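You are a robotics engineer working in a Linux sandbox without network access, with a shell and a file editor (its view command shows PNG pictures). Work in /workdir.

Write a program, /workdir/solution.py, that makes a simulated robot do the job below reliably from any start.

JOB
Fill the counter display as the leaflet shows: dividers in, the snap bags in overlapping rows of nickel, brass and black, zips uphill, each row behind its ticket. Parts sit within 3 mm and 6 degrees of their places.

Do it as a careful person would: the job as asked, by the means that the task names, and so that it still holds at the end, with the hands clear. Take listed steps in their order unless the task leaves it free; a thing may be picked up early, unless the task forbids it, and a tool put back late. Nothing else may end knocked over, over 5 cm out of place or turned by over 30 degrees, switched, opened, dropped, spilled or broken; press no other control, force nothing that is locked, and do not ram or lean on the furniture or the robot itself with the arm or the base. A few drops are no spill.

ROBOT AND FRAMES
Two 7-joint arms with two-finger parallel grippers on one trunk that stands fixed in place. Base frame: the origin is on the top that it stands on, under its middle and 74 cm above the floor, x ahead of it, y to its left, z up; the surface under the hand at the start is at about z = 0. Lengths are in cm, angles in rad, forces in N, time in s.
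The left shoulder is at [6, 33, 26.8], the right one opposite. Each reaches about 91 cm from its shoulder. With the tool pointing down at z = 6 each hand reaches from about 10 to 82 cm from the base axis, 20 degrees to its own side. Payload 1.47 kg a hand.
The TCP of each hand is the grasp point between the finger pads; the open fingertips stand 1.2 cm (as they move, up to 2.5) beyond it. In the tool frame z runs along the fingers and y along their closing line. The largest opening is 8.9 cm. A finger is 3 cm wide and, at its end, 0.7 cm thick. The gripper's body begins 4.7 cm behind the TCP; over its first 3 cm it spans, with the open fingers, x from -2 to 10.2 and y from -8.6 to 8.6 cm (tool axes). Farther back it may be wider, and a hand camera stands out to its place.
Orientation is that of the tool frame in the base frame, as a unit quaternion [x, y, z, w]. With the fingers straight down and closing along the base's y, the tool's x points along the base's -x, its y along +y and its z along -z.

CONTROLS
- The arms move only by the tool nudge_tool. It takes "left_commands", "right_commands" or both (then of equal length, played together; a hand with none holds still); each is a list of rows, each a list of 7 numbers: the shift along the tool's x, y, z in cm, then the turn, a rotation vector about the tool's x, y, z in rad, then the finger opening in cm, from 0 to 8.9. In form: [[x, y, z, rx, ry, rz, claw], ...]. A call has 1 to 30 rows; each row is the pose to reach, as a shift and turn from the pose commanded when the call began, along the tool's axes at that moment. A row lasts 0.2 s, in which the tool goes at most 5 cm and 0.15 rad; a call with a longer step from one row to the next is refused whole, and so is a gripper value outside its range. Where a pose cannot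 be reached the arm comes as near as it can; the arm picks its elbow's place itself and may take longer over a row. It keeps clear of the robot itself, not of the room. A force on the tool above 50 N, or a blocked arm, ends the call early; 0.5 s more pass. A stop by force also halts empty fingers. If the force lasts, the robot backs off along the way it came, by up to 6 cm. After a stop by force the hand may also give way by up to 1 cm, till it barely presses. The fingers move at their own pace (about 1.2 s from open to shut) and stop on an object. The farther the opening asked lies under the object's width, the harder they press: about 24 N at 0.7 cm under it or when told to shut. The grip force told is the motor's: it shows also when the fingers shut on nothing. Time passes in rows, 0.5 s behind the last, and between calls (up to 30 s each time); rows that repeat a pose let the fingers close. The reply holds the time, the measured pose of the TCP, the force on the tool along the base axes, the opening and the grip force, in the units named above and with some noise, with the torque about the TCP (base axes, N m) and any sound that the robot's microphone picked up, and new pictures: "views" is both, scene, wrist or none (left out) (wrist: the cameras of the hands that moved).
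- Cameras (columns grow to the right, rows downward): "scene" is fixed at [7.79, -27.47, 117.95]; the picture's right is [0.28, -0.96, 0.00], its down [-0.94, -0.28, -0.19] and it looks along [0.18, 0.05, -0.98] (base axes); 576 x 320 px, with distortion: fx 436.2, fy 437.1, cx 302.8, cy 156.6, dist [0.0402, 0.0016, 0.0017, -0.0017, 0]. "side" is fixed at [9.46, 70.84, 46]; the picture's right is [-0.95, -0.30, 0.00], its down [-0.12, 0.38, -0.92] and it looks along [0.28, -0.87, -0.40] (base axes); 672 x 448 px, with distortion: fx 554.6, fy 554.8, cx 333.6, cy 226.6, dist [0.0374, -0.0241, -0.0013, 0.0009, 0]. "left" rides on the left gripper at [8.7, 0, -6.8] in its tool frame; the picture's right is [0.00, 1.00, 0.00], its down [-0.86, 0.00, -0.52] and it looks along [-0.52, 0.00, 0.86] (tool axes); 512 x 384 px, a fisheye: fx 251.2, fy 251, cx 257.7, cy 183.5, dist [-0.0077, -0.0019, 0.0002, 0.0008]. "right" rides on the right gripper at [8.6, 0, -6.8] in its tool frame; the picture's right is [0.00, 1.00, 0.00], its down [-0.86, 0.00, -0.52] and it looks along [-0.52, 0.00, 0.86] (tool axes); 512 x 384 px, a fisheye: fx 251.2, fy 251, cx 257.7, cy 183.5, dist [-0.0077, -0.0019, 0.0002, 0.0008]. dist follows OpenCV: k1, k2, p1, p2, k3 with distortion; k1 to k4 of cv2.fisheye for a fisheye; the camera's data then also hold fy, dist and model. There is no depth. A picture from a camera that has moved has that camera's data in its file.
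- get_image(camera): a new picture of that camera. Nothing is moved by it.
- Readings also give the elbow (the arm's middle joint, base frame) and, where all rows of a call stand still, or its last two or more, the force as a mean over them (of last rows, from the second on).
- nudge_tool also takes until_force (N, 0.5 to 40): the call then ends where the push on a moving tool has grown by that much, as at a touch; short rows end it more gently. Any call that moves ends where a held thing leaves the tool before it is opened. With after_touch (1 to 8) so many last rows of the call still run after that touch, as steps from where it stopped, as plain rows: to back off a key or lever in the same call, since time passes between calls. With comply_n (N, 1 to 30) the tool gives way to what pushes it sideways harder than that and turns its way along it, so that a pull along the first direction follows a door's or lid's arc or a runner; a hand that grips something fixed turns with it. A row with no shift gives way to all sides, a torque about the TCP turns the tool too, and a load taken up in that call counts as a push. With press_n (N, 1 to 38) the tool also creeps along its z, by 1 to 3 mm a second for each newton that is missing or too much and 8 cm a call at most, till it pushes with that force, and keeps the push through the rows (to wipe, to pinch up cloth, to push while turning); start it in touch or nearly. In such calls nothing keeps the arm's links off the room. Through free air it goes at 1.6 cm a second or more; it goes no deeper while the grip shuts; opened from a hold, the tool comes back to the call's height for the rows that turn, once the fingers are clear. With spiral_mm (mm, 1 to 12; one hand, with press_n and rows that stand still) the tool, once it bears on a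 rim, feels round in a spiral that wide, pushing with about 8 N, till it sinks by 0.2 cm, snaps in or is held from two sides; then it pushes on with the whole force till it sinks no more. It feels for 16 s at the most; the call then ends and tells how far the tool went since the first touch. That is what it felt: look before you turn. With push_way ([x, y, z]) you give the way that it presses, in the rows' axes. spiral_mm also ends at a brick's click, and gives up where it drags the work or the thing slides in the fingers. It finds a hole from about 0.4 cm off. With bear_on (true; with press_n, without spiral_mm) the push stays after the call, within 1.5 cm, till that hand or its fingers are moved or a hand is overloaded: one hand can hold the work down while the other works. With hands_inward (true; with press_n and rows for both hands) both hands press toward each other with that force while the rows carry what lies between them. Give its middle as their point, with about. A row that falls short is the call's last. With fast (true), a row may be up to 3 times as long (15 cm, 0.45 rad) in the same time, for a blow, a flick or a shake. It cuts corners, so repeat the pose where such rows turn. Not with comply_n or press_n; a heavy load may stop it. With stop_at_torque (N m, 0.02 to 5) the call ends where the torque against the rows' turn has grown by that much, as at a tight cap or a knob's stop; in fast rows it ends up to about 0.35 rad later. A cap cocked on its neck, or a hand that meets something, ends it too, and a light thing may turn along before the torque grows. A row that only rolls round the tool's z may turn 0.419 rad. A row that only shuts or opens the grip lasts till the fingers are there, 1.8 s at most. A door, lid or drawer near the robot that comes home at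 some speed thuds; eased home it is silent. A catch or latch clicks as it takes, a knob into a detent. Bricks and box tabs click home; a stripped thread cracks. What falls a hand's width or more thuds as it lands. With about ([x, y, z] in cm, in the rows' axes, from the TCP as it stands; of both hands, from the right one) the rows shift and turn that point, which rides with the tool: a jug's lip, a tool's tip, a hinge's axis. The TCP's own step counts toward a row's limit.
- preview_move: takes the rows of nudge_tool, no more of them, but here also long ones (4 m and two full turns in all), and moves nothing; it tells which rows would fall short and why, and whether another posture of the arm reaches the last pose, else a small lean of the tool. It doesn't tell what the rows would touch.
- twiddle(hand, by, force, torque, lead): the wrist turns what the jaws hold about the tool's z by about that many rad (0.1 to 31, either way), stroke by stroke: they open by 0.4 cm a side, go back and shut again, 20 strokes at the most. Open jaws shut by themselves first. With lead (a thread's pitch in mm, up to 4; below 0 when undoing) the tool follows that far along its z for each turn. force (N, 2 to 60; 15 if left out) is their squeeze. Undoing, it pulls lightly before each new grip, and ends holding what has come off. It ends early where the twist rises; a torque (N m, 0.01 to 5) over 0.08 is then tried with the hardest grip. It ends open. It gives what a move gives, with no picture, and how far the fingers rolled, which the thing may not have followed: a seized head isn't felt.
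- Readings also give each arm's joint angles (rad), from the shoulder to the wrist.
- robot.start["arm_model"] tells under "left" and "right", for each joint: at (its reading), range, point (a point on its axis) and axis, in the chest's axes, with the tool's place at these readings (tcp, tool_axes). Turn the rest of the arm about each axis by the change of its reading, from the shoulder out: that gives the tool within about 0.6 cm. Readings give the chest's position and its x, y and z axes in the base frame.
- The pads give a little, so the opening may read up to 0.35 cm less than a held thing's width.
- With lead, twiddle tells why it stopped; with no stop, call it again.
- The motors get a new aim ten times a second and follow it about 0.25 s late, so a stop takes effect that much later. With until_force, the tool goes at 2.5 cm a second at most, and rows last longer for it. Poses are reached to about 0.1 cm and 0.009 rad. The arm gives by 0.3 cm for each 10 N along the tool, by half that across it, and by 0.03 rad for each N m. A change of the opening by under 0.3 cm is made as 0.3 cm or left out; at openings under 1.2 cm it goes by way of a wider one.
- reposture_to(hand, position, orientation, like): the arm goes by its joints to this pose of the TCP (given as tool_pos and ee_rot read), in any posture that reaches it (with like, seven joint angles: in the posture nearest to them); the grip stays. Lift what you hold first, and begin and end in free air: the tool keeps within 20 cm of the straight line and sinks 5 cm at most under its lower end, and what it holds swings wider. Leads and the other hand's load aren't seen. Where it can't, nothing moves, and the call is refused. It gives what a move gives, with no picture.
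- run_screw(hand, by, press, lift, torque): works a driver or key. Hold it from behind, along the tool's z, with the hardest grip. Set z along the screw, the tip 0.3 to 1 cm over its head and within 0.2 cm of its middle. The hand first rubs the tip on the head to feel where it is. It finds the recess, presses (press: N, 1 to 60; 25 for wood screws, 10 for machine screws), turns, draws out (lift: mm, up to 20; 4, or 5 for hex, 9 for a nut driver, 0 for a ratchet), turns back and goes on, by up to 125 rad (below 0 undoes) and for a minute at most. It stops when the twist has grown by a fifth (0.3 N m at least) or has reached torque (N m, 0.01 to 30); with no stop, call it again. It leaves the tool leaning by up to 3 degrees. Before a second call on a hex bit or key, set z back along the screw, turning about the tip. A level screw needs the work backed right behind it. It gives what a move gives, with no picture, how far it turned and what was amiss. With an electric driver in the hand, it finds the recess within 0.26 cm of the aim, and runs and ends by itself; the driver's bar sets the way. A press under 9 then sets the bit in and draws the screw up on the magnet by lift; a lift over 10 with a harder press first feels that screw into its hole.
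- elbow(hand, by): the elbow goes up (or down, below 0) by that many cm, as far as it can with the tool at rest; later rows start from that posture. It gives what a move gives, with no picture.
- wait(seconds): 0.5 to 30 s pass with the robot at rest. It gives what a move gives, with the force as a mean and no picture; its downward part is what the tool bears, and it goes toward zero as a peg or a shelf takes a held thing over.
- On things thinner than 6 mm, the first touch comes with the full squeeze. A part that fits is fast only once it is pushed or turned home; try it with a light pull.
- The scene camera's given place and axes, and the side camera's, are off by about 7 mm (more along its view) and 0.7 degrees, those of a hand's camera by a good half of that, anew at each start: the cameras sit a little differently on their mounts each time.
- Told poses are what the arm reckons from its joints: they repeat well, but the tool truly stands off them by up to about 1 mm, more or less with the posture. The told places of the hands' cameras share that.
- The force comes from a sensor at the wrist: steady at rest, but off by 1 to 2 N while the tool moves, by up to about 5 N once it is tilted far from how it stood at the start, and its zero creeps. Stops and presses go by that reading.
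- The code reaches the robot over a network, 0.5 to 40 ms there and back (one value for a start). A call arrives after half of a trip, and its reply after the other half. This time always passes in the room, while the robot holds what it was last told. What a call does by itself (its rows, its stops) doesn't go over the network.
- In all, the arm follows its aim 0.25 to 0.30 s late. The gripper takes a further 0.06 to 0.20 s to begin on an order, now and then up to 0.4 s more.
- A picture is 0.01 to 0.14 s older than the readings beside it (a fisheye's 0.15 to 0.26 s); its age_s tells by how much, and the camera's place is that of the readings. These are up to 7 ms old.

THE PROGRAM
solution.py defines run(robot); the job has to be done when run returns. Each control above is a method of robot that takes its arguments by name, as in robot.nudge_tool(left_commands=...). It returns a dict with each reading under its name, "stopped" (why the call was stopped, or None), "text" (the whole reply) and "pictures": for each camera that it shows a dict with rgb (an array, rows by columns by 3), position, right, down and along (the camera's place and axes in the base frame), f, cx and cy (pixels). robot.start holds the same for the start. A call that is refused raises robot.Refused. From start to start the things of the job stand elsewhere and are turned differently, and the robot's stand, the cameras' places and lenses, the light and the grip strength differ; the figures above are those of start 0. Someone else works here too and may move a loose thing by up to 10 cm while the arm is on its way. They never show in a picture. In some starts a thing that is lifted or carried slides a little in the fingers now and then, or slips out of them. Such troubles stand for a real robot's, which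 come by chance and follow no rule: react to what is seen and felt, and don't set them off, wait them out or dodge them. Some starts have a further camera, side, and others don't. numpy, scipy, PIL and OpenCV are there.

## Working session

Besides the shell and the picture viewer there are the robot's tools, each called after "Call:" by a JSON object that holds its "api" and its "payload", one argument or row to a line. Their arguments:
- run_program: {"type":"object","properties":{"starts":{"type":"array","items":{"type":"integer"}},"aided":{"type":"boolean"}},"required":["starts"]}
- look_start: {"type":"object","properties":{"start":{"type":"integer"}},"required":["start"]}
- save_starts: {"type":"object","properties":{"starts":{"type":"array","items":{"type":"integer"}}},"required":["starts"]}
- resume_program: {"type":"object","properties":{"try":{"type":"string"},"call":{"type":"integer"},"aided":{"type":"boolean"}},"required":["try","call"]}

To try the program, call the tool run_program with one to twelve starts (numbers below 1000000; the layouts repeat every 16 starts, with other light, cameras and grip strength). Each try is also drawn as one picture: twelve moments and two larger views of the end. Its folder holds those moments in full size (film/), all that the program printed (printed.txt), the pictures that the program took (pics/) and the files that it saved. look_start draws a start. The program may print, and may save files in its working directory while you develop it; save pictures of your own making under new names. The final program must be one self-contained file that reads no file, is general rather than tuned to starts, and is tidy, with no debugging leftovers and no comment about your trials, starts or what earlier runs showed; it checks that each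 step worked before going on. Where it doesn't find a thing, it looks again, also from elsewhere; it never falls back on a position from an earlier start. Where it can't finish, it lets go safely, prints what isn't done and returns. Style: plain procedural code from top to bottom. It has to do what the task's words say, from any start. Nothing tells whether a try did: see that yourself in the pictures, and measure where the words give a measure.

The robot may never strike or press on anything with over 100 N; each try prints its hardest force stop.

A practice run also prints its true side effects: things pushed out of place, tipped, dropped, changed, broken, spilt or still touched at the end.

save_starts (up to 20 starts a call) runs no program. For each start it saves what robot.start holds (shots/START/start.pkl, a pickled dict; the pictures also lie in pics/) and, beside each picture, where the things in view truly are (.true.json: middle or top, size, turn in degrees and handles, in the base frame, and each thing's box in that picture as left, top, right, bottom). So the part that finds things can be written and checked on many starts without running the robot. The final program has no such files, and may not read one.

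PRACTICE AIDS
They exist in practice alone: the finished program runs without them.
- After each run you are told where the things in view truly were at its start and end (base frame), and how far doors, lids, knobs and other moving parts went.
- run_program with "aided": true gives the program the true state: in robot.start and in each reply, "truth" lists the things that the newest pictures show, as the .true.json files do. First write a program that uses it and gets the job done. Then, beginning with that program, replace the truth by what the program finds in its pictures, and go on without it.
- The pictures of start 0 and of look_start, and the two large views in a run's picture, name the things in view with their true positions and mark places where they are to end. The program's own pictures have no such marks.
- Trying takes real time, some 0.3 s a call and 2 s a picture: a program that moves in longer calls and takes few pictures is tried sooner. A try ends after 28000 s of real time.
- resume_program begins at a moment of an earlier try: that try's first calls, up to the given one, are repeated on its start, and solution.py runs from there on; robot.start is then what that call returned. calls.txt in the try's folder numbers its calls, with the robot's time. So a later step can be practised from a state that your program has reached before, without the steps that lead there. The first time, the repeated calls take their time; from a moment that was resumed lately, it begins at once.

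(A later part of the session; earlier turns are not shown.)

Call:
{"api": "run_program", "payload": {
  "starts": [96,97,98,100,101,102,103,104,105,106,108,111],
  "aided": true
}}

```text
start 96: the program ran to its end; ended at 613 s after 471 calls; force stops 0; side effects: none; picture: runs/031_start96/film.png
truly, at the start (base frame, cm): counter display middle [28.5, -19.9, 2.3], turned -80.0 degrees; nickel snap bag middle [22.3, 0.0, 0.9], turned -80.0 degrees; nickel snap bag middle [38.5, 9.4, 0.9], turned -94.0 degrees; nickel snap bag middle [15.8, -56.4, 0.9], turned -79.0 degrees; brass snap bag middle [24.5, 18.8, 0.9], turned -117.0 degrees; brass snap bag middle [37.9, 0.6, 0.9], turned -91.0 degrees; brass snap bag middle [25.9, -40.8, 0.9], turned 90.0 degrees; black snap bag middle [20.9, 9.1, 0.9], turned -74.0 degrees; black snap bag middle [44.1, 18.7, 0.9], turned -73.0 degrees; black snap bag middle [19.7, -47.9, 0.9], turned -93.0 degrees; row divider middle [49.6, -46.9, 2.7], turned -22.0 degrees; row divider middle [53.0, -48.3, 2.7], turned -22.0 degrees; nickel ticket middle [35.4, -55.9, 2.2], turned -98.0 degrees; brass ticket middle [37.6, -40.5, 2.2], turned -98.0 degrees; black ticket middle [36.5, -48.2, 2.2], turned -98.0 degrees; counter display leaflet middle [58.6, -11.0, 13.3], turned -98.0 degrees
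truly, at the end (base frame, cm): counter display middle [28.6, -19.9, 2.3], turned -80.0 degrees; nickel snap bag middle [22.2, -12.7, 3.2], turned -80.0 degrees; nickel snap bag middle [27.9, -11.7, 3.2], turned -80.0 degrees; nickel snap bag middle [33.6, -10.6, 3.2], turned -80.0 degrees; brass snap bag middle [23.6, -20.7, 3.2], turned -79.0 degrees; brass snap bag middle [35.0, -18.7, 3.2], turned -80.0 degrees; brass snap bag middle [29.3, -19.7, 3.2], turned -80.0 degrees; black snap bag middle [25.1, -28.9, 3.2], turned -80.0 degrees; black snap bag middle [36.5, -26.8, 3.2], turned -80.0 degrees; black snap bag middle [30.8, -27.9, 3.2], turned -80.0 degrees; row divider middle [30.2, -23.7, 2.9], turned 100.0 degrees; row divider middle [28.8, -15.7, 2.9], turned 100.0 degrees; nickel ticket middle [32.9, -44.9, 0.1], turned -85.0 degrees; brass ticket middle [38.0, -40.5, 2.2], turned -98.0 degrees; black ticket middle [34.5, -46.4, 0.4], turned -98.0 degrees; ticket rest middle [37.0, -48.3, 0.8], turned -97.0 degrees
real 899 s, 89 pictures, 11 done

start 97: the program ran to its end; ended at 548 s after 445 calls; force stops 0; side effects: none; picture: runs/031_start97/film.png
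truly, at the start (base frame, cm): counter display middle [35.8, -19.7, 2.3], turned 19.0 degrees; nickel snap bag middle [19.0, 0.8, 0.9], turned -96.0 degrees; nickel snap bag middle [37.6, 8.6, 0.9], turned -88.0 degrees; nickel snap bag middle [18.9, -56.4, 0.9], turned -98.0 degrees; brass snap bag middle [16.8, 17.5, 0.9], turned -92.0 degrees; brass snap bag middle [40.4, 0.0, 0.9], turned -85.0 degrees; brass snap bag middle [22.0, -40.8, 0.9], turned -88.0 degrees; black snap bag middle [21.9, 10.2, 0.9], turned -87.0 degrees; black snap bag middle [36.7, 17.9, 0.9], turned -17.0 degrees; black snap bag middle [21.9, -47.7, 0.9], turned -91.0 degrees; row divider middle [45.9, -50.6, 2.7], turned -3.0 degrees; row divider middle [49.5, -50.8, 2.7], turned -3.0 degrees; nickel ticket middle [34.8, -56.0, 2.2], turned -84.0 degrees; brass ticket middle [33.0, -40.5, 2.2], turned -84.0 degrees; black ticket middle [33.9, -48.3, 2.2], turned -84.0 degrees; counter display leaflet middle [66.0, -19.9, 13.3], turned -86.0 degrees
truly, at the end (base frame, cm): counter display middle [35.8, -19.7, 2.3], turned 19.0 degrees; nickel snap bag middle [25.9, -16.2, 3.2], turned 19.0 degrees; nickel snap bag middle [29.8, -27.2, 3.2], turned 19.0 degrees; nickel snap bag middle [27.7, -21.7, 3.2], turned 19.0 degrees; brass snap bag middle [37.4, -24.5, 3.2], turned 20.0 degrees; brass snap bag middle [33.6, -13.5, 3.2], turned 19.0 degrees; brass snap bag middle [35.6, -19.0, 3.2], turned 19.0 degrees; black snap bag middle [41.4, -10.8, 3.2], turned 19.0 degrees; black snap bag middle [43.3, -16.2, 3.2], turned 19.0 degrees; black snap bag middle [45.3, -21.7, 3.2], turned 19.0 degrees; row divider middle [39.4, -17.5, 2.9], turned 19.0 degrees; row divider middle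 [31.7, -20.2, 2.9], turned 19.0 degrees; nickel ticket middle [34.6, -56.0, 2.2], turned -87.0 degrees; brass ticket middle [33.6, -40.4, 2.2], turned -87.0 degrees; black ticket middle [38.0, -44.2, 0.3], turned -100.0 degrees; ticket rest middle [34.2, -48.3, 0.8], turned -87.0 degrees
real 830 s, 84 pictures, 11 done

start 98: the program ran to its end; ended at 540 s after 419 calls; force stops 0; side effects: none; picture: runs/031_start98/film.png
truly, at the start (base frame, cm): counter display middle [35.9, -18.2, 2.3], turned -172.0 degrees; nickel snap bag middle [14.7, -9.3, 0.9], turned -113.0 degrees; nickel snap bag middle [47.1, 6.9, 0.9], turned -98.0 degrees; nickel snap bag middle [19.9, -57.7, 0.9], turned -78.0 degrees; brass snap bag middle [17.5, 16.5, 0.9], turned -103.0 degrees; brass snap bag middle [34.3, -0.7, 0.9], turned -91.0 degrees; brass snap bag middle [21.2, -36.8, 0.9], turned -84.0 degrees; black snap bag middle [18.6, 4.6, 0.9], turned -75.0 degrees; black snap bag middle [37.9, 16.5, 0.9], turned -123.0 degrees; black snap bag middle [22.2, -46.1, 0.9], turned -125.0 degrees; row divider middle [46.1, -48.2, 2.7], turned 31.0 degrees; row divider middle [49.2, -46.4, 2.7], turned 31.0 degrees; nickel ticket middle [33.9, -53.0, 2.2], turned -86.0 degrees; brass ticket middle [33.0, -37.4, 2.2], turned -86.0 degrees; black ticket middle [33.4, -45.2, 2.2], turned -86.0 degrees; counter display leaflet middle [64.1, -12.3, 13.3], turned -88.0 degrees
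truly, at the end (base frame, cm): counter display middle [35.9, -18.2, 2.3], turned -172.0 degrees; nickel snap bag middle [44.2, -17.8, 3.2], turned -172.0 degrees; nickel snap bag middle [45.1, -23.5, 3.2], turned -172.0 degrees; nickel snap bag middle [43.4, -12.0, 3.2], turned -172.0 degrees; brass snap bag middle [35.2, -13.2, 3.2], turned -171.0 degrees; brass snap bag middle [36.8, -24.7, 3.2], turned -171.0 degrees; brass snap bag middle [36.0, -18.9, 3.2], turned -172.0 degrees; black snap bag middle [27.9, -20.1, 3.2], turned -172.0 degrees; black snap bag middle [28.7, -25.9, 3.2], turned -172.0 degrees; black snap bag middle [27.1, -14.4, 3.2], turned -172.0 degrees; row divider middle [40.2, -18.6, 2.9], turned 8.0 degrees; row divider middle [32.0, -19.7, 2.9], turned 8.0 degrees; nickel ticket middle [33.6, -52.9, 2.2], turned -89.0 degrees; brass ticket middle [28.3, -37.3, 0.3], turned 6.0 degrees; black ticket middle [33.4, -45.0, 3.4], turned -180.0 degrees; ticket rest middle [33.4, -45.2, 0.8], turned -89.0 degrees
real 837 s, 76 pictures, 11 done

start 100: the program ran to its end; ended at 574 s after 454 calls; force stops 0; side effects: none; picture: runs/031_start100/film.png
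truly, at the start (base frame, cm): counter display middle [27.5, -19.5, 2.3], turned 180.0 degrees; nickel snap bag middle [20.0, -1.9, 0.9], turned -87.0 degrees; nickel snap bag middle [37.9, 9.6, 0.9], turned -96.0 degrees; nickel snap bag middle [20.9, -57.5, 0.9], turned -82.0 degrees; brass snap bag middle [20.7, 20.1, 0.9], turned -74.0 degrees; brass snap bag middle [37.8, -2.3, 0.9], turned -75.0 degrees; brass snap bag middle [21.0, -37.5, 0.9], turned -63.0 degrees; black snap bag middle [13.1, 6.0, 0.9], turned -97.0 degrees; black snap bag middle [44.6, 19.2, 0.9], turned -77.0 degrees; black snap bag middle [17.5, -46.4, 0.9], turned -91.0 degrees; row divider middle [41.0, -46.3, 2.7], turned 11.0 degrees; row divider middle [44.6, -45.7, 2.7], turned 11.0 degrees; nickel ticket middle [32.6, -54.9, 2.2], turned -91.0 degrees; brass ticket middle [32.8, -39.3, 2.2], turned -91.0 degrees; black ticket middle [32.7, -47.1, 2.2], turned -91.0 degrees; counter display leaflet middle [61.8, -17.5, 13.3], turned -85.0 degrees
truly, at the end (base frame, cm): counter display middle [27.5, -19.5, 2.3], turned 180.0 degrees; nickel snap bag middle [35.8, -26.1, 3.2], turned 180.0 degrees; nickel snap bag middle [35.7, -20.3, 3.2], turned 180.0 degrees; nickel snap bag middle [35.8, -14.4, 3.2], turned 180.0 degrees; brass snap bag middle [27.5, -14.4, 3.2], turned 180.0 degrees; brass snap bag middle [27.5, -26.0, 3.2], turned 180.0 degrees; brass snap bag middle [27.5, -20.2, 3.2], turned 180.0 degrees; black snap bag middle [19.3, -25.9, 3.2], turned 180.0 degrees; black snap bag middle [19.3, -20.2, 3.2], turned 179.0 degrees; black snap bag middle [19.3, -14.3, 3.2], turned 180.0 degrees; row divider middle [23.5, -20.4, 2.9], turned 180.0 degrees; row divider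 middle [31.6, -20.3, 2.9], turned 0.0 degrees; nickel ticket middle [32.9, -54.9, 2.2], turned -92.0 degrees; brass ticket middle [29.8, -42.2, 0.5], turned 73.0 degrees; black ticket middle [30.0, -44.6, 0.3], turned -92.0 degrees; ticket rest middle [33.1, -47.1, 0.8], turned -92.0 degrees
real 892 s, 77 pictures, 11 done

start 101: the program ran to its end; ended at 545 s after 428 calls; force stops 0; side effects: none; picture: runs/031_start101/film.png
truly, at the start (base frame, cm): counter display middle [33.0, -19.9, 2.3], turned -89.0 degrees; nickel snap bag middle [16.9, -6.1, 0.9], turned 177.0 degrees; nickel snap bag middle [37.6, 9.1, 0.9], turned -104.0 degrees; nickel snap bag middle [17.0, -60.4, 0.9], turned 118.0 degrees; brass snap bag middle [10.6, 12.6, 0.9], turned -116.0 degrees; brass snap bag middle [36.9, -2.5, 0.9], turned -81.0 degrees; brass snap bag middle [20.4, -40.4, 0.9], turned -96.0 degrees; black snap bag middle [25.3, 11.5, 0.9], turned -88.0 degrees; black snap bag middle [24.8, 19.2, 0.9], turned -88.0 degrees; black snap bag middle [18.1, -50.8, 0.9], turned -73.0 degrees; row divider middle [40.1, -45.4, 2.7], turned 2.0 degrees; row divider middle [43.7, -45.3, 2.7], turned 2.0 degrees; nickel ticket middle [32.5, -57.6, 2.2], turned -93.0 degrees; brass ticket middle [33.2, -42.1, 2.2], turned -93.0 degrees; black ticket middle [32.8, -49.8, 2.2], turned -93.0 degrees; white snap cap middle [27.8, -72.6, 0.9], turned -90.0 degrees
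truly, at the end (base frame, cm): counter display middle [33.0, -19.9, 2.3], turned -89.0 degrees; nickel snap bag middle [39.4, -11.5, 3.2], turned -89.0 degrees; nickel snap bag middle [33.6, -11.6, 3.2], turned -89.0 degrees; nickel snap bag middle [27.8, -11.7, 3.2], turned -90.0 degrees; brass snap bag middle [27.9, -19.9, 3.2], turned -89.0 degrees; brass snap bag middle [39.5, -19.9, 3.2], turned -89.0 degrees; brass snap bag middle [33.7, -19.8, 3.2], turned -89.0 degrees; black snap bag middle [39.6, -28.1, 3.2], turned -89.0 degrees; black snap bag middle [33.8, -28.2, 3.2], turned -89.0 degrees; black snap bag middle [28.0, -28.1, 3.2], turned -89.0 degrees; row divider middle [33.9, -23.9, 2.9], turned 91.0 degrees; row divider middle [33.8, -15.8, 2.9], turned 91.0 degrees; nickel ticket middle [32.6, -57.7, 2.2], turned -94.0 degrees; brass ticket middle [34.3, -41.0, 3.4], turned -98.0 degrees; black ticket middle [33.1, -49.9, 2.2], turned -94.0 degrees; divider rest middle [41.9, -45.3, 0.8], turned -88.0 degrees
real 848 s, 79 pictures, 11 done

start 102: the program ran to its end; ended at 694 s after 529 calls; force stops 0; side effects: none; picture: runs/031_start102/film.png
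truly, at the start (base frame, cm): counter display middle [32.9, -18.0, 2.3], turned -89.0 degrees; nickel snap bag middle [12.1, -11.5, 0.9], turned -72.0 degrees; nickel snap bag middle [48.7, 1.6, 0.9], turned -103.0 degrees; nickel snap bag middle [16.7, -58.6, 0.9], turned -109.0 degrees; brass snap bag middle [12.7, 14.5, 0.9], turned 160.0 degrees; brass snap bag middle [36.4, 4.3, 0.9], turned -95.0 degrees; brass snap bag middle [17.5, -37.6, 0.9], turned 161.0 degrees; black snap bag middle [13.3, 3.2, 0.9], turned -85.0 degrees; black snap bag middle [28.0, 19.9, 0.9], turned -95.0 degrees; black snap bag middle [17.0, -48.2, 0.9], turned -105.0 degrees; row divider middle [42.6, -48.2, 2.7], turned -12.0 degrees; row divider middle [46.1, -48.9, 2.7], turned -12.0 degrees; nickel ticket middle [32.4, -56.8, 2.2], turned -90.0 degrees; brass ticket middle [32.5, -41.2, 2.2], turned -90.0 degrees; black ticket middle [32.4, -49.0, 2.2], turned -90.0 degrees; white snap cap middle [27.8, -72.6, 0.9], turned -90.0 degrees
truly, at the end (base frame, cm): counter display middle [32.9, -18.0, 2.3], turned -89.0 degrees; nickel snap bag middle [27.8, -9.9, 3.2], turned -90.0 degrees; nickel snap bag middle [39.4, -9.7, 3.2], turned -89.0 degrees; nickel snap bag middle [33.6, -9.8, 3.2], turned -89.0 degrees; brass snap bag middle [27.9, -18.1, 3.2], turned -89.0 degrees; brass snap bag middle [39.4, -17.9, 3.2], turned -89.0 degrees; brass snap bag middle [33.7, -18.0, 3.2], turned -89.0 degrees; black snap bag middle [33.8, -26.3, 3.2], turned -90.0 degrees; black snap bag middle [39.5, -26.3, 3.2], turned -89.0 degrees; black snap bag middle [27.9, -26.3, 3.2], turned -89.0 degrees; row divider middle [33.8, -22.2, 2.9], turned 90.0 degrees; row divider middle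 [33.8, -13.9, 2.9], turned 90.0 degrees; nickel ticket middle [32.1, -56.4, 2.8], turned -96.0 degrees; brass ticket middle [33.0, -41.2, 2.2], turned -94.0 degrees; black ticket middle [32.4, -49.0, 2.2], turned -94.0 degrees; ticket rest middle [32.5, -49.0, 0.8], turned -94.0 degrees
real 987 s, 105 pictures, 11 done

start 103: the program ran to its end; ended at 284 s after 216 calls; force stops 0; side effects: none; picture: runs/031_start103/film.png
truly, at the start (base frame, cm): counter display middle [31.5, -18.4, 2.3], turned -83.0 degrees; nickel snap bag middle [20.8, 0.6, 0.9], turned -92.0 degrees; nickel snap bag middle [38.6, 7.9, 0.9], turned -91.0 degrees; nickel snap bag middle [12.9, -48.0, 0.9], turned -82.0 degrees; brass snap bag middle [13.8, 17.1, 0.9], turned -112.0 degrees; brass snap bag middle [31.6, 0.6, 0.9], turned -97.0 degrees; brass snap bag middle [19.6, -39.0, 0.9], turned 96.0 degrees; black snap bag middle [19.6, 7.8, 0.9], turned -91.0 degrees; black snap bag middle [35.1, 15.1, 0.9], turned -92.0 degrees; black snap bag middle [23.8, -50.0, 0.9], turned -87.0 degrees; row divider middle [39.0, -48.0, 2.7], turned 0.0 degrees; row divider middle [42.6, -48.0, 2.7], turned 0.0 degrees; nickel ticket middle [33.5, -55.8, 2.2], turned -90.0 degrees; brass ticket middle [33.5, -40.2, 2.2], turned -90.0 degrees; black ticket middle [33.5, -48.0, 2.2], turned -90.0 degrees; white snap cap middle [27.8, -72.6, 0.9], turned -90.0 degrees
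truly, at the end (base frame, cm): counter display middle [31.6, -18.4, 2.3], turned -84.0 degrees; nickel snap bag middle [37.1, -9.4, 3.2], turned -84.0 degrees; nickel snap bag middle [38.6, 7.9, 0.9], turned -91.0 degrees; nickel snap bag middle [12.9, -48.0, 0.9], turned -82.0 degrees; brass snap bag middle [13.8, 17.1, 0.9], turned -112.0 degrees; brass snap bag middle [38.1, -17.6, 3.2], turned -84.0 degrees; brass snap bag middle [19.6, -39.0, 0.9], turned 96.0 degrees; black snap bag middle [38.9, -25.2, 3.2], turned -84.0 degrees; black snap bag middle [35.1, 15.1, 0.9], turned -92.0 degrees; black snap bag middle [23.8, -50.0, 0.9], turned -87.0 degrees; row divider middle [32.9, -22.4, 2.9], turned 96.0 degrees; row divider middle [32.0, -14.2, 2.9], turned 96.0 degrees; nickel ticket middle [33.5, -55.8, 2.2], turned -90.0 degrees; brass ticket middle [33.5, -40.2, 2.2], turned -90.0 degrees; black ticket middle [33.5, -48.0, 2.2], turned -90.0 degrees; counter display leaflet middle [57.1, -22.3, 13.3], turned -86.0 degrees
real 405 s, 38 pictures, 4 done

start 104: the program ran to its end; ended at 933 s after 719 calls; force stops 0; side effects: none; picture: runs/031_start104/film.png
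truly, at the start (base frame, cm): counter display middle [36.7, -20.9, 2.3], turned -91.0 degrees; nickel snap bag middle [18.3, -1.3, 0.9], turned -85.0 degrees; nickel snap bag middle [40.8, 8.6, 0.9], turned -74.0 degrees; nickel snap bag middle [18.6, -57.1, 0.9], turned -85.0 degrees; brass snap bag middle [14.1, 18.1, 0.9], turned -65.0 degrees; brass snap bag middle [37.5, -2.7, 0.9], turned -85.0 degrees; brass snap bag middle [17.8, -30.7, 0.9], turned -91.0 degrees; black snap bag middle [25.5, 10.3, 0.9], turned -96.0 degrees; black snap bag middle [43.3, 19.3, 0.9], turned -114.0 degrees; black snap bag middle [24.4, -48.3, 0.9], turned -117.0 degrees; row divider middle [43.3, -49.6, 2.7], turned -23.0 degrees; row divider middle [46.7, -51.0, 2.7], turned -23.0 degrees; nickel ticket middle [33.5, -55.8, 2.2], turned -90.0 degrees; brass ticket middle [33.5, -40.2, 2.2], turned -90.0 degrees; black ticket middle [33.5, -48.0, 2.2], turned -90.0 degrees; counter display leaflet middle [66.8, -24.2, 13.3], turned -92.0 degrees
truly, at the end (base frame, cm): counter display middle [36.7, -20.9, 2.3], turned -91.0 degrees; nickel snap bag middle [43.4, -12.7, 3.2], turned -91.0 degrees; nickel snap bag middle [31.9, -12.5, 3.2], turned -91.0 degrees; nickel snap bag middle [37.6, -12.5, 3.2], turned -91.0 degrees; brass snap bag middle [31.7, -20.7, 3.2], turned -91.0 degrees; brass snap bag middle [43.3, -21.0, 3.2], turned -91.0 degrees; brass snap bag middle [37.5, -20.8, 3.2], turned -91.0 degrees; black snap bag middle [37.3, -29.1, 3.2], turned -91.0 degrees; black snap bag middle [31.5, -29.0, 3.2], turned -92.0 degrees; black snap bag middle [43.1, -29.1, 3.2], turned -91.0 degrees; row divider middle [37.5, -25.0, 2.9], turned 89.0 degrees; row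 divider middle [37.7, -16.8, 2.9], turned 89.0 degrees; nickel ticket middle [30.8, -55.5, 0.4], turned -96.0 degrees; brass ticket middle [35.1, -40.2, 2.2], turned -94.0 degrees; black ticket middle [35.2, -42.8, 3.4], turned -93.0 degrees; cloth fence middle [14.5, 83.0, 0.5], turned -90.0 degrees
real 1325 s, 154 pictures, 11 done

start 105: the program ran to its end; ended at 689 s after 530 calls; force stops 0; side effects: none; picture: runs/031_start105/film.png
truly, at the start (base frame, cm): counter display middle [33.8, -19.4, 2.3], turned -88.0 degrees; nickel snap bag middle [11.8, -4.8, 0.9], turned -49.0 degrees; nickel snap bag middle [49.4, 8.8, 0.9], turned -73.0 degrees; nickel snap bag middle [20.6, -57.8, 0.9], turned -113.0 degrees; brass snap bag middle [15.1, 17.6, 0.9], turned -49.0 degrees; brass snap bag middle [35.6, 4.7, 0.9], turned -67.0 degrees; brass snap bag middle [23.1, -39.5, 0.9], turned -99.0 degrees; black snap bag middle [19.9, 5.5, 0.9], turned -103.0 degrees; black snap bag middle [43.0, 18.4, 0.9], turned -89.0 degrees; black snap bag middle [17.5, -48.1, 0.9], turned -101.0 degrees; row divider middle [40.9, -45.8, 2.7], turned 4.0 degrees; row divider middle [44.5, -45.5, 2.7], turned 4.0 degrees; nickel ticket middle [34.0, -55.1, 2.2], turned -86.0 degrees; brass ticket middle [33.1, -39.6, 2.2], turned -86.0 degrees; black ticket middle [33.5, -47.3, 2.2], turned -86.0 degrees; white snap cap middle [27.8, -72.6, 0.9], turned -90.0 degrees
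truly, at the end (base frame, cm): counter display middle [33.8, -19.4, 2.3], turned -88.0 degrees; nickel snap bag middle [40.0, -10.9, 3.2], turned -88.0 degrees; nickel snap bag middle [28.4, -11.2, 3.2], turned -88.0 degrees; nickel snap bag middle [34.2, -11.1, 3.2], turned -88.0 degrees; brass snap bag middle [28.8, -19.5, 3.2], turned -87.0 degrees; brass snap bag middle [40.3, -19.1, 3.2], turned -88.0 degrees; brass snap bag middle [34.5, -19.3, 3.2], turned -88.0 degrees; black snap bag middle [40.7, -27.3, 3.2], turned -88.0 degrees; black snap bag middle [34.9, -27.5, 3.2], turned -88.0 degrees; black snap bag middle [29.1, -27.9, 3.2], turned -88.0 degrees; row divider middle [34.8, -23.5, 2.9], turned 92.0 degrees; row divider middle [34.5, -15.3, 2.9], turned 92.0 degrees; nickel ticket middle [33.0, -55.2, 2.2], turned -90.0 degrees; brass ticket middle [33.2, -39.5, 2.2], turned -90.0 degrees; black ticket middle [33.1, -47.4, 2.2], turned -90.0 degrees; ticket rest middle [33.2, -47.3, 0.8], turned -90.0 degrees
real 1001 s, 103 pictures, 11 done

start 106: the program ran to its end; ended at 634 s after 491 calls; force stops 0; side effects: none; picture: runs/031_start106/film.png
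truly, at the start (base frame, cm): counter display middle [26.9, -20.4, 2.3], turned -96.0 degrees; nickel snap bag middle [22.5, -2.1, 0.9], turned 91.0 degrees; nickel snap bag middle [37.2, 8.6, 0.9], turned -94.0 degrees; nickel snap bag middle [21.1, -57.6, 0.9], turned -81.0 degrees; brass snap bag middle [22.9, 19.7, 0.9], turned -74.0 degrees; brass snap bag middle [33.7, -1.9, 0.9], turned -89.0 degrees; brass snap bag middle [19.4, -39.9, 0.9], turned -73.0 degrees; black snap bag middle [14.2, 7.4, 0.9], turned 121.0 degrees; black snap bag middle [48.8, 14.6, 0.9], turned -83.0 degrees; black snap bag middle [20.4, -50.1, 0.9], turned 89.0 degrees; row divider middle [41.3, -48.4, 2.7], turned -7.0 degrees; row divider middle [44.8, -48.8, 2.7], turned -7.0 degrees; nickel ticket middle [32.8, -55.4, 2.2], turned -94.0 degrees; brass ticket middle [33.9, -39.9, 2.2], turned -94.0 degrees; black ticket middle [33.4, -47.7, 2.2], turned -94.0 degrees; white snap cap middle [27.8, -72.6, 0.9], turned -90.0 degrees
truly, at the end (base frame, cm): counter display middle [27.0, -20.4, 2.3], turned -96.0 degrees; nickel snap bag middle [34.4, -12.9, 3.2], turned -96.0 degrees; nickel snap bag middle [28.7, -12.3, 3.2], turned -96.0 degrees; nickel snap bag middle [22.9, -11.5, 3.2], turned -96.0 degrees; brass snap bag middle [33.5, -21.0, 3.2], turned -96.0 degrees; brass snap bag middle [27.7, -20.4, 3.2], turned -96.0 degrees; brass snap bag middle [22.0, -19.8, 3.2], turned -96.0 degrees; black snap bag middle [21.1, -28.0, 3.2], turned -96.0 degrees; black snap bag middle [26.8, -28.6, 3.2], turned -96.0 degrees; black snap bag middle [32.6, -29.0, 3.2], turned -96.0 degrees; row divider middle [27.5, -24.6, 2.9], turned 83.0 degrees; row divider middle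 [28.4, -16.4, 2.9], turned 83.0 degrees; nickel ticket middle [28.5, -45.4, 0.3], turned -93.0 degrees; brass ticket middle [26.3, -46.1, 0.4], turned 162.0 degrees; black ticket middle [29.6, -42.7, 0.1], turned -103.0 degrees; ticket rest middle [33.0, -47.6, 0.8], turned -100.0 degrees
real 920 s, 92 pictures, 11 done

start 108: the program ran to its end; ended at 457 s after 327 calls; force stops 0; side effects: none; picture: runs/031_start108/film.png
truly, at the start (base frame, cm): counter display middle [39.0, -17.7, 2.3], turned 87.0 degrees; nickel snap bag middle [14.9, -10.9, 0.9], turned -65.0 degrees; nickel snap bag middle [35.8, 7.8, 0.9], turned -96.0 degrees; nickel snap bag middle [16.4, -59.0, 0.9], turned -111.0 degrees; brass snap bag middle [22.8, 18.9, 0.9], turned -68.0 degrees; brass snap bag middle [31.9, -0.1, 0.9], turned -84.0 degrees; brass snap bag middle [19.0, -31.6, 0.9], turned 68.0 degrees; black snap bag middle [17.5, 4.2, 0.9], turned -73.0 degrees; black snap bag middle [41.5, 16.9, 0.9], turned -64.0 degrees; black snap bag middle [23.6, -44.9, 0.9], turned -97.0 degrees; row divider middle [41.6, -49.3, 2.7], turned -6.0 degrees; row divider middle [45.2, -49.7, 2.7], turned -6.0 degrees; nickel ticket middle [33.5, -55.8, 2.2], turned -90.0 degrees; brass ticket middle [33.5, -40.2, 2.2], turned -90.0 degrees; black ticket middle [33.5, -48.0, 2.2], turned -90.0 degrees; counter display leaflet middle [64.8, -20.3, 13.3], turned -83.0 degrees
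truly, at the end (base frame, cm): counter display middle [39.0, -17.7, 2.3], turned 87.0 degrees; nickel snap bag middle [37.8, -26.0, 3.2], turned 87.0 degrees; nickel snap bag middle [43.6, -26.2, 3.2], turned 88.0 degrees; nickel snap bag middle [32.0, -25.6, 3.2], turned 87.0 degrees; brass snap bag middle [38.3, -17.7, 3.2], turned 87.0 degrees; brass snap bag middle [32.5, -17.3, 3.2], turned 87.0 degrees; brass snap bag middle [21.4, -19.8, 0.9], turned 69.0 degrees; black snap bag middle [38.6, -9.4, 3.2], turned 87.0 degrees; black snap bag middle [32.9, -9.2, 3.2], turned 87.0 degrees; black snap bag middle [23.6, -44.9, 0.9], turned -97.0 degrees; row divider middle [37.9, -21.7, 2.9], turned 87.0 degrees; row divider middle [38.3, -13.6, 2.9], turned 87.0 degrees; nickel ticket middle [33.5, -55.8, 2.2], turned -90.0 degrees; brass ticket middle [33.5, -40.2, 2.2], turned -90.0 degrees; black ticket middle [33.5, -48.0, 2.2], turned -90.0 degrees; ticket rest middle [33.5, -48.0, 0.8], turned -90.0 degrees
real 687 s, 55 pictures, 9 done

start 111: the program ran to its end; ended at 521 s after 411 calls; force stops 0; side effects: none; picture: runs/031_start111/film.png
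truly, at the start (base frame, cm): counter display middle [36.6, -20.2, 2.3], turned 15.0 degrees; nickel snap bag middle [12.4, -10.8, 0.9], turned 56.0 degrees; nickel snap bag middle [46.9, 9.4, 0.9], turned -81.0 degrees; nickel snap bag middle [20.0, -57.3, 0.9], turned -75.0 degrees; brass snap bag middle [15.5, 16.8, 0.9], turned -96.0 degrees; brass snap bag middle [27.2, -1.1, 0.9], turned -80.0 degrees; brass snap bag middle [24.8, -41.4, 0.9], turned -89.0 degrees; black snap bag middle [15.0, 4.4, 0.9], turned -56.0 degrees; black snap bag middle [27.6, 16.0, 0.9], turned 121.0 degrees; black snap bag middle [19.6, -48.9, 0.9], turned -85.0 degrees; row divider middle [40.4, -47.5, 2.7], turned -6.0 degrees; row divider middle [44.0, -47.9, 2.7], turned -6.0 degrees; nickel ticket middle [33.5, -55.8, 2.2], turned -90.0 degrees; brass ticket middle [33.5, -40.2, 2.2], turned -90.0 degrees; black ticket middle [33.5, -48.0, 2.2], turned -90.0 degrees; counter display leaflet middle [65.8, -16.5, 13.3], turned -95.0 degrees
truly, at the end (base frame, cm): counter display middle [36.6, -20.2, 2.3], turned 14.0 degrees; nickel snap bag middle [28.4, -21.5, 3.2], turned 14.0 degrees; nickel snap bag middle [27.0, -15.9, 3.2], turned 14.0 degrees; nickel snap bag middle [29.8, -27.2, 3.2], turned 14.0 degrees; brass snap bag middle [37.8, -25.1, 3.2], turned 15.0 degrees; brass snap bag middle [34.9, -13.8, 3.2], turned 14.0 degrees; brass snap bag middle [36.4, -19.5, 3.2], turned 14.0 degrees; black snap bag middle [42.9, -11.8, 3.2], turned 14.0 degrees; black snap bag middle [44.4, -17.4, 3.2], turned 14.0 degrees; black snap bag middle [45.9, -23.0, 3.2], turned 14.0 degrees; row divider middle [40.4, -18.3, 2.9], turned 14.0 degrees; row divider middle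 [32.4, -20.3, 2.9], turned 14.0 degrees; nickel ticket middle [33.6, -55.9, 2.2], turned -91.0 degrees; brass ticket middle [31.2, -40.1, 0.4], turned -92.0 degrees; black ticket middle [34.2, -45.5, 3.4], turned -92.0 degrees; ticket rest middle [33.7, -48.0, 0.8], turned -91.0 degrees
real 811 s, 78 pictures, 11 done
```

```bash
cd /workdir; for d in runs/031*; do echo == $d; grep -E "SETBACK|GAVE|SLIP|after scene|CASE|STOP reposture|drag |relay|TEXT" $d/notes.txt | cut -c1-150 | head -22; done
```

```text
== runs/031_start100
[60|491] CASE nickel ticket [ 32.55 -55.02   0.00] [([32.6, -54.9, 2.2], -92.0, 0)]
[68|533] CASE black ticket [ 32.18 -45.24   0.00] [([32.2, -45.4, 3.4], -99.0, 0)]
[76|574] CASE brass ticket [ 31.06 -32.72   0.00] [([29.8, -42.2, 0.5], 73.0, 97)]
== runs/031_start101
[62|467] CASE nickel ticket [ 32.55 -57.63   0.00] [([32.4, -57.7, 2.2], -93.0, 5)]
[70|505] CASE black ticket [ 33.03 -49.76   0.00] [([33.0, -49.9, 2.2], -94.0, 0)]
[78|545] CASE brass ticket [ 34.95 -38.82   0.00] [([34.3, -41.0, 3.4], -98.0, 0)]
== runs/031_start102
[33|265]   drag [ 4.60 -4.60  0.00] [ 0.02  0.04 -0.19] [-1.4, 1.4, 5.7]
[72|531] CASE black ticket [ 32.36 -48.98   0.00] [([32.4, -49.0, 2.2], -93.0, 4)]
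[80|571] CASE brass ticket [ 33.23 -40.02   0.00] [([33.0, -41.2, 2.2], -94.0, 0)]
[93|636] SETBACK the fallen nickel ticket is out of reach
[104|694] CASE nickel ticket [ 31.76 -55.38   0.00] [([32.1, -56.4, 2.8], -96.0, 14)]
== runs/031_start103
[31|242] SETBACK the fingers missed the black bag
[34|264] SETBACK the fingers missed the black bag
[37|284] SETBACK the fingers missed the black bag
[37|284] GAVE UP no black bag can be found and brought to its place
== runs/031_start104
[8|57] SETBACK the divider slipped out of the fingers
[8|57] SLIP divider tool [ 46.38 -51.60  13.33] lifts 1
[8|57]    after scene [('row divider', [43.3, -49.6, 2.7], -23.0, 0), ('row divider', [46.5, -51.0, 2.7], -23.0, 4), ('divider rest', [45.0, -50.3, 0.
[11|76] SETBACK the divider slipped out of the fingers
[11|76] SLIP divider tool [ 46.23 -51.62  13.37] lifts 2
[11|76]    after scene [('row divider', [43.2, -49.6, 2.7], -23.0, 0), ('row divider', [46.6, -51.0, 2.7], -23.0, 5), ('divider rest', [44.8, -50.3, 0
[41|320] SETBACK something is in the way of the brass bag
[43|358] STOP reposture_to stopped (right hand): the held thing left the tool; the commanded pose is now the measured one
[43|358] TEXT heard: thud
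[43|360] SETBACK the brass bag slipped out of the fingers
[43|360] SLIP brass bag tool [ 24.57 -32.87  16.83] lifts 10
[43|360]    after scene [('brass snap bag', [14.1, 18.1, 0.9], -65.0, 1), ('brass snap bag', [43.3, -21.0, 3.2], -91.0, 22), ('brass snap bag', [21.0,
[59|497] STOP reposture_to stopped (right hand): the held thing left the tool; the commanded pose is now the measured one
[59|497] TEXT heard: thud
[59|499] SETBACK the brass bag slipped out of the fingers
[59|499] SLIP brass bag tool [30.85 -3.78 15.72] lifts 14
[59|499]    after scene [('brass snap bag', [28.0, -0.4, 0.9], -69.0, 1), ('brass snap bag', [43.3, -21.0, 3.2], -91.0, 22), ('brass snap bag', [37.5,
[77|616] CASE nickel ticket [ 33.49 -55.88   0.00] [([30.8, -55.6, 0.4], -95.0, 99)]
[85|654] CASE black ticket [ 35.47 -42.44   0.00] [([35.4, -42.9, 3.4], -102.0, 0)]
[136|867] SETBACK the fingers missed the brass ticket
[153|933] GAVE UP no brass ticket can be found and brought to its place
== runs/031_start105
[8|54] STOP reposture_to stopped (right hand): the held thing left the tool; the commanded pose is now the measured one
[8|55] SETBACK the divider slipped out of the fingers
[8|55] SLIP divider tool [ 44.54 -46.03  13.32] lifts 1
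[8|55]    after scene [('row divider', [40.9, -45.8, 2.7], 4.0, 0), ('row divider', [44.3, -45.5, 2.7], 4.0, 6), ('divider rest', [42.7, -45.7, 0.8], 
[26|184]   drag [-0.00 -6.50  0.00] [ 0.01  0.05 -0.17] [-0.2, -0.1, 4.6]
[32|239] SETBACK the fingers missed the brass bag
[63|477] STOP reposture_to stopped (right hand): the held thing left the tool; the commanded pose is now the measured one
[63|477] TEXT heard: thud
[63|478] SETBACK the brass bag slipped out of the fingers
[63|478] SLIP brass bag tool [20.69 12.93 14.83] lifts 11
[63|478]    after scene [('brass snap bag', [14.4, 15.1, 0.9], -73.0, 1), ('brass snap bag', [40.3, -19.1, 3.2], -88.0, 22), ('brass snap bag', [34.5,
[86|609] CASE black ticket [ 33.41 -47.31   0.00] [([33.4, -47.4, 2.2], -89.0, 0)]
[94|647] CASE brass ticket [ 33.25 -38.38   0.00] [([33.2, -39.5, 2.2], -89.0, 5)]
[102|689] CASE nickel ticket [ 33.10 -55.15   0.00] [([33.0, -55.2, 2.2], -90.0, 4)]
== runs/031_start106
[26|210] SETBACK the fingers missed the black bag
[57|446]   relay to [23.45 -2.02 -0.00]
[68|519] SETBACK the black ticket is no longer where it was
[75|553] CASE black ticket [ 32.29 -42.14   0.00] [([29.6, -42.7, 0.1], -103.0, 90)]
[83|594] CASE nickel ticket [ 32.36 -49.17   0.00] [([28.4, -45.3, 0.3], -93.0, 90)]
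[91|634] CASE brass ticket [ 33.50 -33.13   0.00] [([26.3, -46.1, 0.4], 162.0, 85)]
== runs/031_start108
[22|160] SETBACK the brass bag slipped out of the fingers
[22|160] SLIP brass bag tool [31.53 -0.03  4.27] lifts 4
[22|160]    after scene [('brass snap bag', [22.8, 18.9, 0.9], -68.0, 1), ('brass snap bag', [28.4, -0.1, 0.9], -80.0, 1), ('brass snap bag', [19.0, -
[51|389] SETBACK the right hand can't get there
[52|414]   drag [2.49 6.01 0.00] [ 0.05 -0.01 -0.16] [0.0, 0.1, 5.3]
[53|431] SETBACK the right hand can't get there
[54|452]   drag [0.00 6.50 0.00] [-0.01 -0.05 -0.17] [-0.1, -1.5, 5.5]
[54|457] GAVE UP no brass bag can be found and brought to its place
== runs/031_start111
[61|447] CASE nickel ticket [ 33.56 -55.76   0.00] [([33.6, -55.9, 2.2], -90.0, 0)]
[69|484] CASE brass ticket [ 33.67 -40.12   0.00] [([31.2, -40.1, 0.9], -90.0, 117)]
[77|521] CASE black ticket [ 34.61 -43.64   0.00] [([34.2, -45.5, 3.4], -92.0, 0)]
== runs/031_start96
[59|459] CASE brass ticket [ 37.74 -40.43   0.00] [([37.8, -40.5, 2.2], -97.0, 0)]
[80|572] CASE nickel ticket [ 34.73 -48.08   0.00] [([32.9, -44.9, 0.1], -85.0, 90)]
[88|613] CASE black ticket [ 36.53 -46.65   0.00] [([34.5, -46.4, 0.4], -98.0, 95)]
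== runs/031_start97
[22|162] SETBACK the fingers missed the brass bag
[67|475] CASE nickel ticket [ 34.79 -56.09   0.00] [([34.8, -55.9, 2.2], -84.0, 0)]
[75|512] CASE black ticket [ 35.40 -44.66   0.00] [([37.9, -44.2, 0.3], -101.0, 95)]
[83|548] CASE brass ticket [ 33.57 -40.48   0.00] [([33.6, -40.4, 2.2], -87.0, 5)]
== runs/031_start98
[59|460] CASE nickel ticket [ 34.01 -51.32   0.00] [([33.9, -52.9, 2.2], -87.0, 0)]
[67|501] CASE black ticket [ 33.56 -43.42   0.00] [([33.7, -45.0, 3.4], -179.0, 90)]
[75|540] CASE brass ticket [ 35.84 -30.65   0.00] [([28.3, -37.3, 0.3], 6.0, 90)]
```

```bash
cd /workdir
sed -n '/^\[2[6-9]|/,$p' runs/031_start103/notes.txt | cut -c1-190 | head -60; echo; sed -n '/^\[49|/,$p' runs/031_start108/notes.txt | cut -c1-200 | head -50
```

```text
[26|187]   pile 0.58 [18.81  7.88  0.00] err [-0.07 -0.79] -1.0
[26|194]   gripped 4.73 23.5 [-0.2, -0.9, 3.0]
[26|198]   route 2 [ 1.68  0.38 -1.71  2.38 -2.50 -0.72  2.55]
[26|198] REFUSED reposture_to it found no way there; nothing moved [1.13 0.06 0.05 2.28 0.23 0.88 1.05] [ 1.55  0.25 -1.26  2.28 -2.10 -0.60  2.12] [41.03 -6.60 14.37]
[26|200] REFUSED reposture_to it found no way there; nothing moved [ 1.31  0.15 -0.57  2.28 -0.94  0.14  1.58] [ 1.55  0.25 -1.26  2.28 -2.10 -0.60  2.12] [41.03 -6.60 14.37]
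[26|202] REFUSED reposture_to it found no way there; nothing moved [ 1.36  0.17 -0.83  2.31 -1.44 -0.20  1.76] [ 1.55  0.25 -1.26  2.28 -2.10 -0.60  2.12] [41.03 -6.60 14.37]
[27|206]   display 0.71 [ 31.35 -17.72  -0.34] -83.14
[27|210]   lower short 0.66 [-0.2, -0.2, -0.6]
[27|211]   lower short 0.63 [-0.7, -0.3, 0.6]
[28|215]   display 0.98 [ 31.50 -18.32   0.08] -83.06
[28|215]   misfit 0.45 [-1.05 -0.15  0.00] [ 0.00  0.00 -3.00] TRUE [7.63 6.42 3.20] yaw -1 tilt 22
[28|215]   route 2 [ 0.62 -0.20  0.00  2.33 -0.38  1.30  2.34]
[29|220]   stray? ['0.97 (38,-25)', '0.18 (49,-23)', '0.21 (47,-28)']
[31|227]   stray level 0.91 [ 38.18 -25.35   3.00] 100.0
[31|239]   pinch missed 0.0 4.32
[31|242] SETBACK the fingers missed the black bag
[32|245]   stray? ['0.97 (38,-25)', '0.20 (47,-15)', '0.18 (48,-31)']
[34|252]   stray level 0.97 [ 38.19 -25.22   3.00] 97.0
[34|261]   pinch missed 0.0 4.32
[34|264] SETBACK the fingers missed the black bag
[35|267]   stray? ['0.97 (38,-25)', '0.21 (47,-16)', '0.17 (48,-32)', '0.20 (47,-21)']
[37|274]   stray level 0.96 [ 38.09 -25.20   3.00] 97.0
[37|281]   pinch missed 0.0 4.32
[37|284] SETBACK the fingers missed the black bag
[37|284] GAVE UP no black bag can be found and brought to its place

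[49|368]   display 0.89 [ 38.89 -17.63  -0.03] 86.79
[49|368]   misfit 0.45 [0.30 0.35 0.00] [ 0.00 -0.00  1.00] TRUE [-8.23 -5.07  3.20] yaw 1 tilt 21
[49|368] guesses brass bag ['0.90 (20,-32)']
[50|374]   pile 0.69 [ 19.87 -31.99   0.00] err [-0.04 -0.96] 1.5
[50|374]   flap 0.061 0.001 shine 0.80
[50|374] brass bag at [ 19.87 -31.99   0.00] plan None
[51|379] REFUSED reposture_to it found no way there; nothing moved [ 0.76 -0.32  0.00  2.68  0.34  1.14 -2.58] [-1.13 -0.72  0.78  2.91 -2.50 -0.90  2.57] [ 19.87 -31.99  10.05]
[51|383] REFUSED reposture_to it found no way there; nothing moved [-0.18 -0.52  0.38  2.80 -1.08  0.13 -0.01] [-1.13 -0.72  0.78  2.91 -2.50 -0.90  2.57] [ 19.87 -31.99  10.05]
[51|385] REFUSED reposture_to it found no way there; nothing moved [-0.65 -0.63  0.59  2.85 -1.79 -0.39  1.29] [-1.13 -0.72  0.78  2.91 -2.50 -0.90  2.57] [ 19.87 -31.99  10.05]
[51|386] REFUSED reposture_to it found no way there; nothing moved [-0.90 -0.68  0.68  2.89 -2.14 -0.65  1.92] [-1.13 -0.72  0.78  2.91 -2.50 -0.90  2.57] [ 19.87 -31.99  10.05]
[51|389] SETBACK the right hand can't get there
[51|389]   route 2 [ 0.98  0.70 -1.42  2.44 -2.50 -1.21 -0.63]
[52|396]   pile 0.70 [ 19.77 -32.05   0.00] err [-0.13 -0.88] -0.5
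[52|396]   flap 0.060 0.006 shine 0.85
[52|396] brass bag at [ 19.77 -32.05   0.00] plan None
[52|401]   route 2 [ 1.31 -0.81 -0.77  2.90  2.50 -0.99 -1.64]
[52|413]   lower short 0.63 [0.1, 0.2, 0.3]
[52|414]   lower short 0.64 [-0.2, -0.3, 1.2]
[52|414]   drag [2.49 6.01 0.00] [ 0.05 -0.01 -0.16] [0.0, 0.1, 5.3]
[52|418]   dragged [-0.2, -0.7, 4.6]
[53|424]   pile 0.71 [ 22.24 -26.13   0.00] err [ 0.01 -0.91] 3.5
[53|424]   flap 0.062 -0.013 shine 0.85
[53|424] brass bag at [ 22.24 -26.13   0.00] plan ('right', array([ 0.00,  0.00, -1.00]), array([ 1.68, -0.59, -0.94,  2.78,  2.50, -0.84,  1.62]))
[53|426]   route 2 [-0.88 -0.59  0.94  2.78 -2.50 -0.84 -0.17]
[53|431] SETBACK the right hand can't get there
[53|431]   route 2 [-0.25 -0.59  0.00  2.95  0.37  1.12 -2.52]
[54|437]   pile 0.69 [ 22.29 -26.12   0.00] err [ 0.04 -0.94] -0.5
[54|437]   flap 0.063 -0.023 shine 0.97
[54|437] brass bag at [ 22.29 -26.12   0.00] plan ('right', array([-0.00, -0.19, -0.98]), array([ 1.50, -0.50, -0.53,  2.88,  2.50, -0.77, -1.25]))
[54|441]   route 2 [-0.88 -0.65  0.91  2.77 -2.50 -0.92 -1.69]
[54|450]   lower short 0.64 [0.1, 0.0, 0.2]
[54|451]   lower short 0.63 [0.4, -0.4, 0.9]
[54|452]   drag [0.00 6.50 0.00] [-0.01 -0.05 -0.17] [-0.1, -1.5, 5.5]
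[54|455]   dragged [0.0, -1.6, 4.7]
[54|457] GAVE UP no brass bag can be found and brought to its place
```

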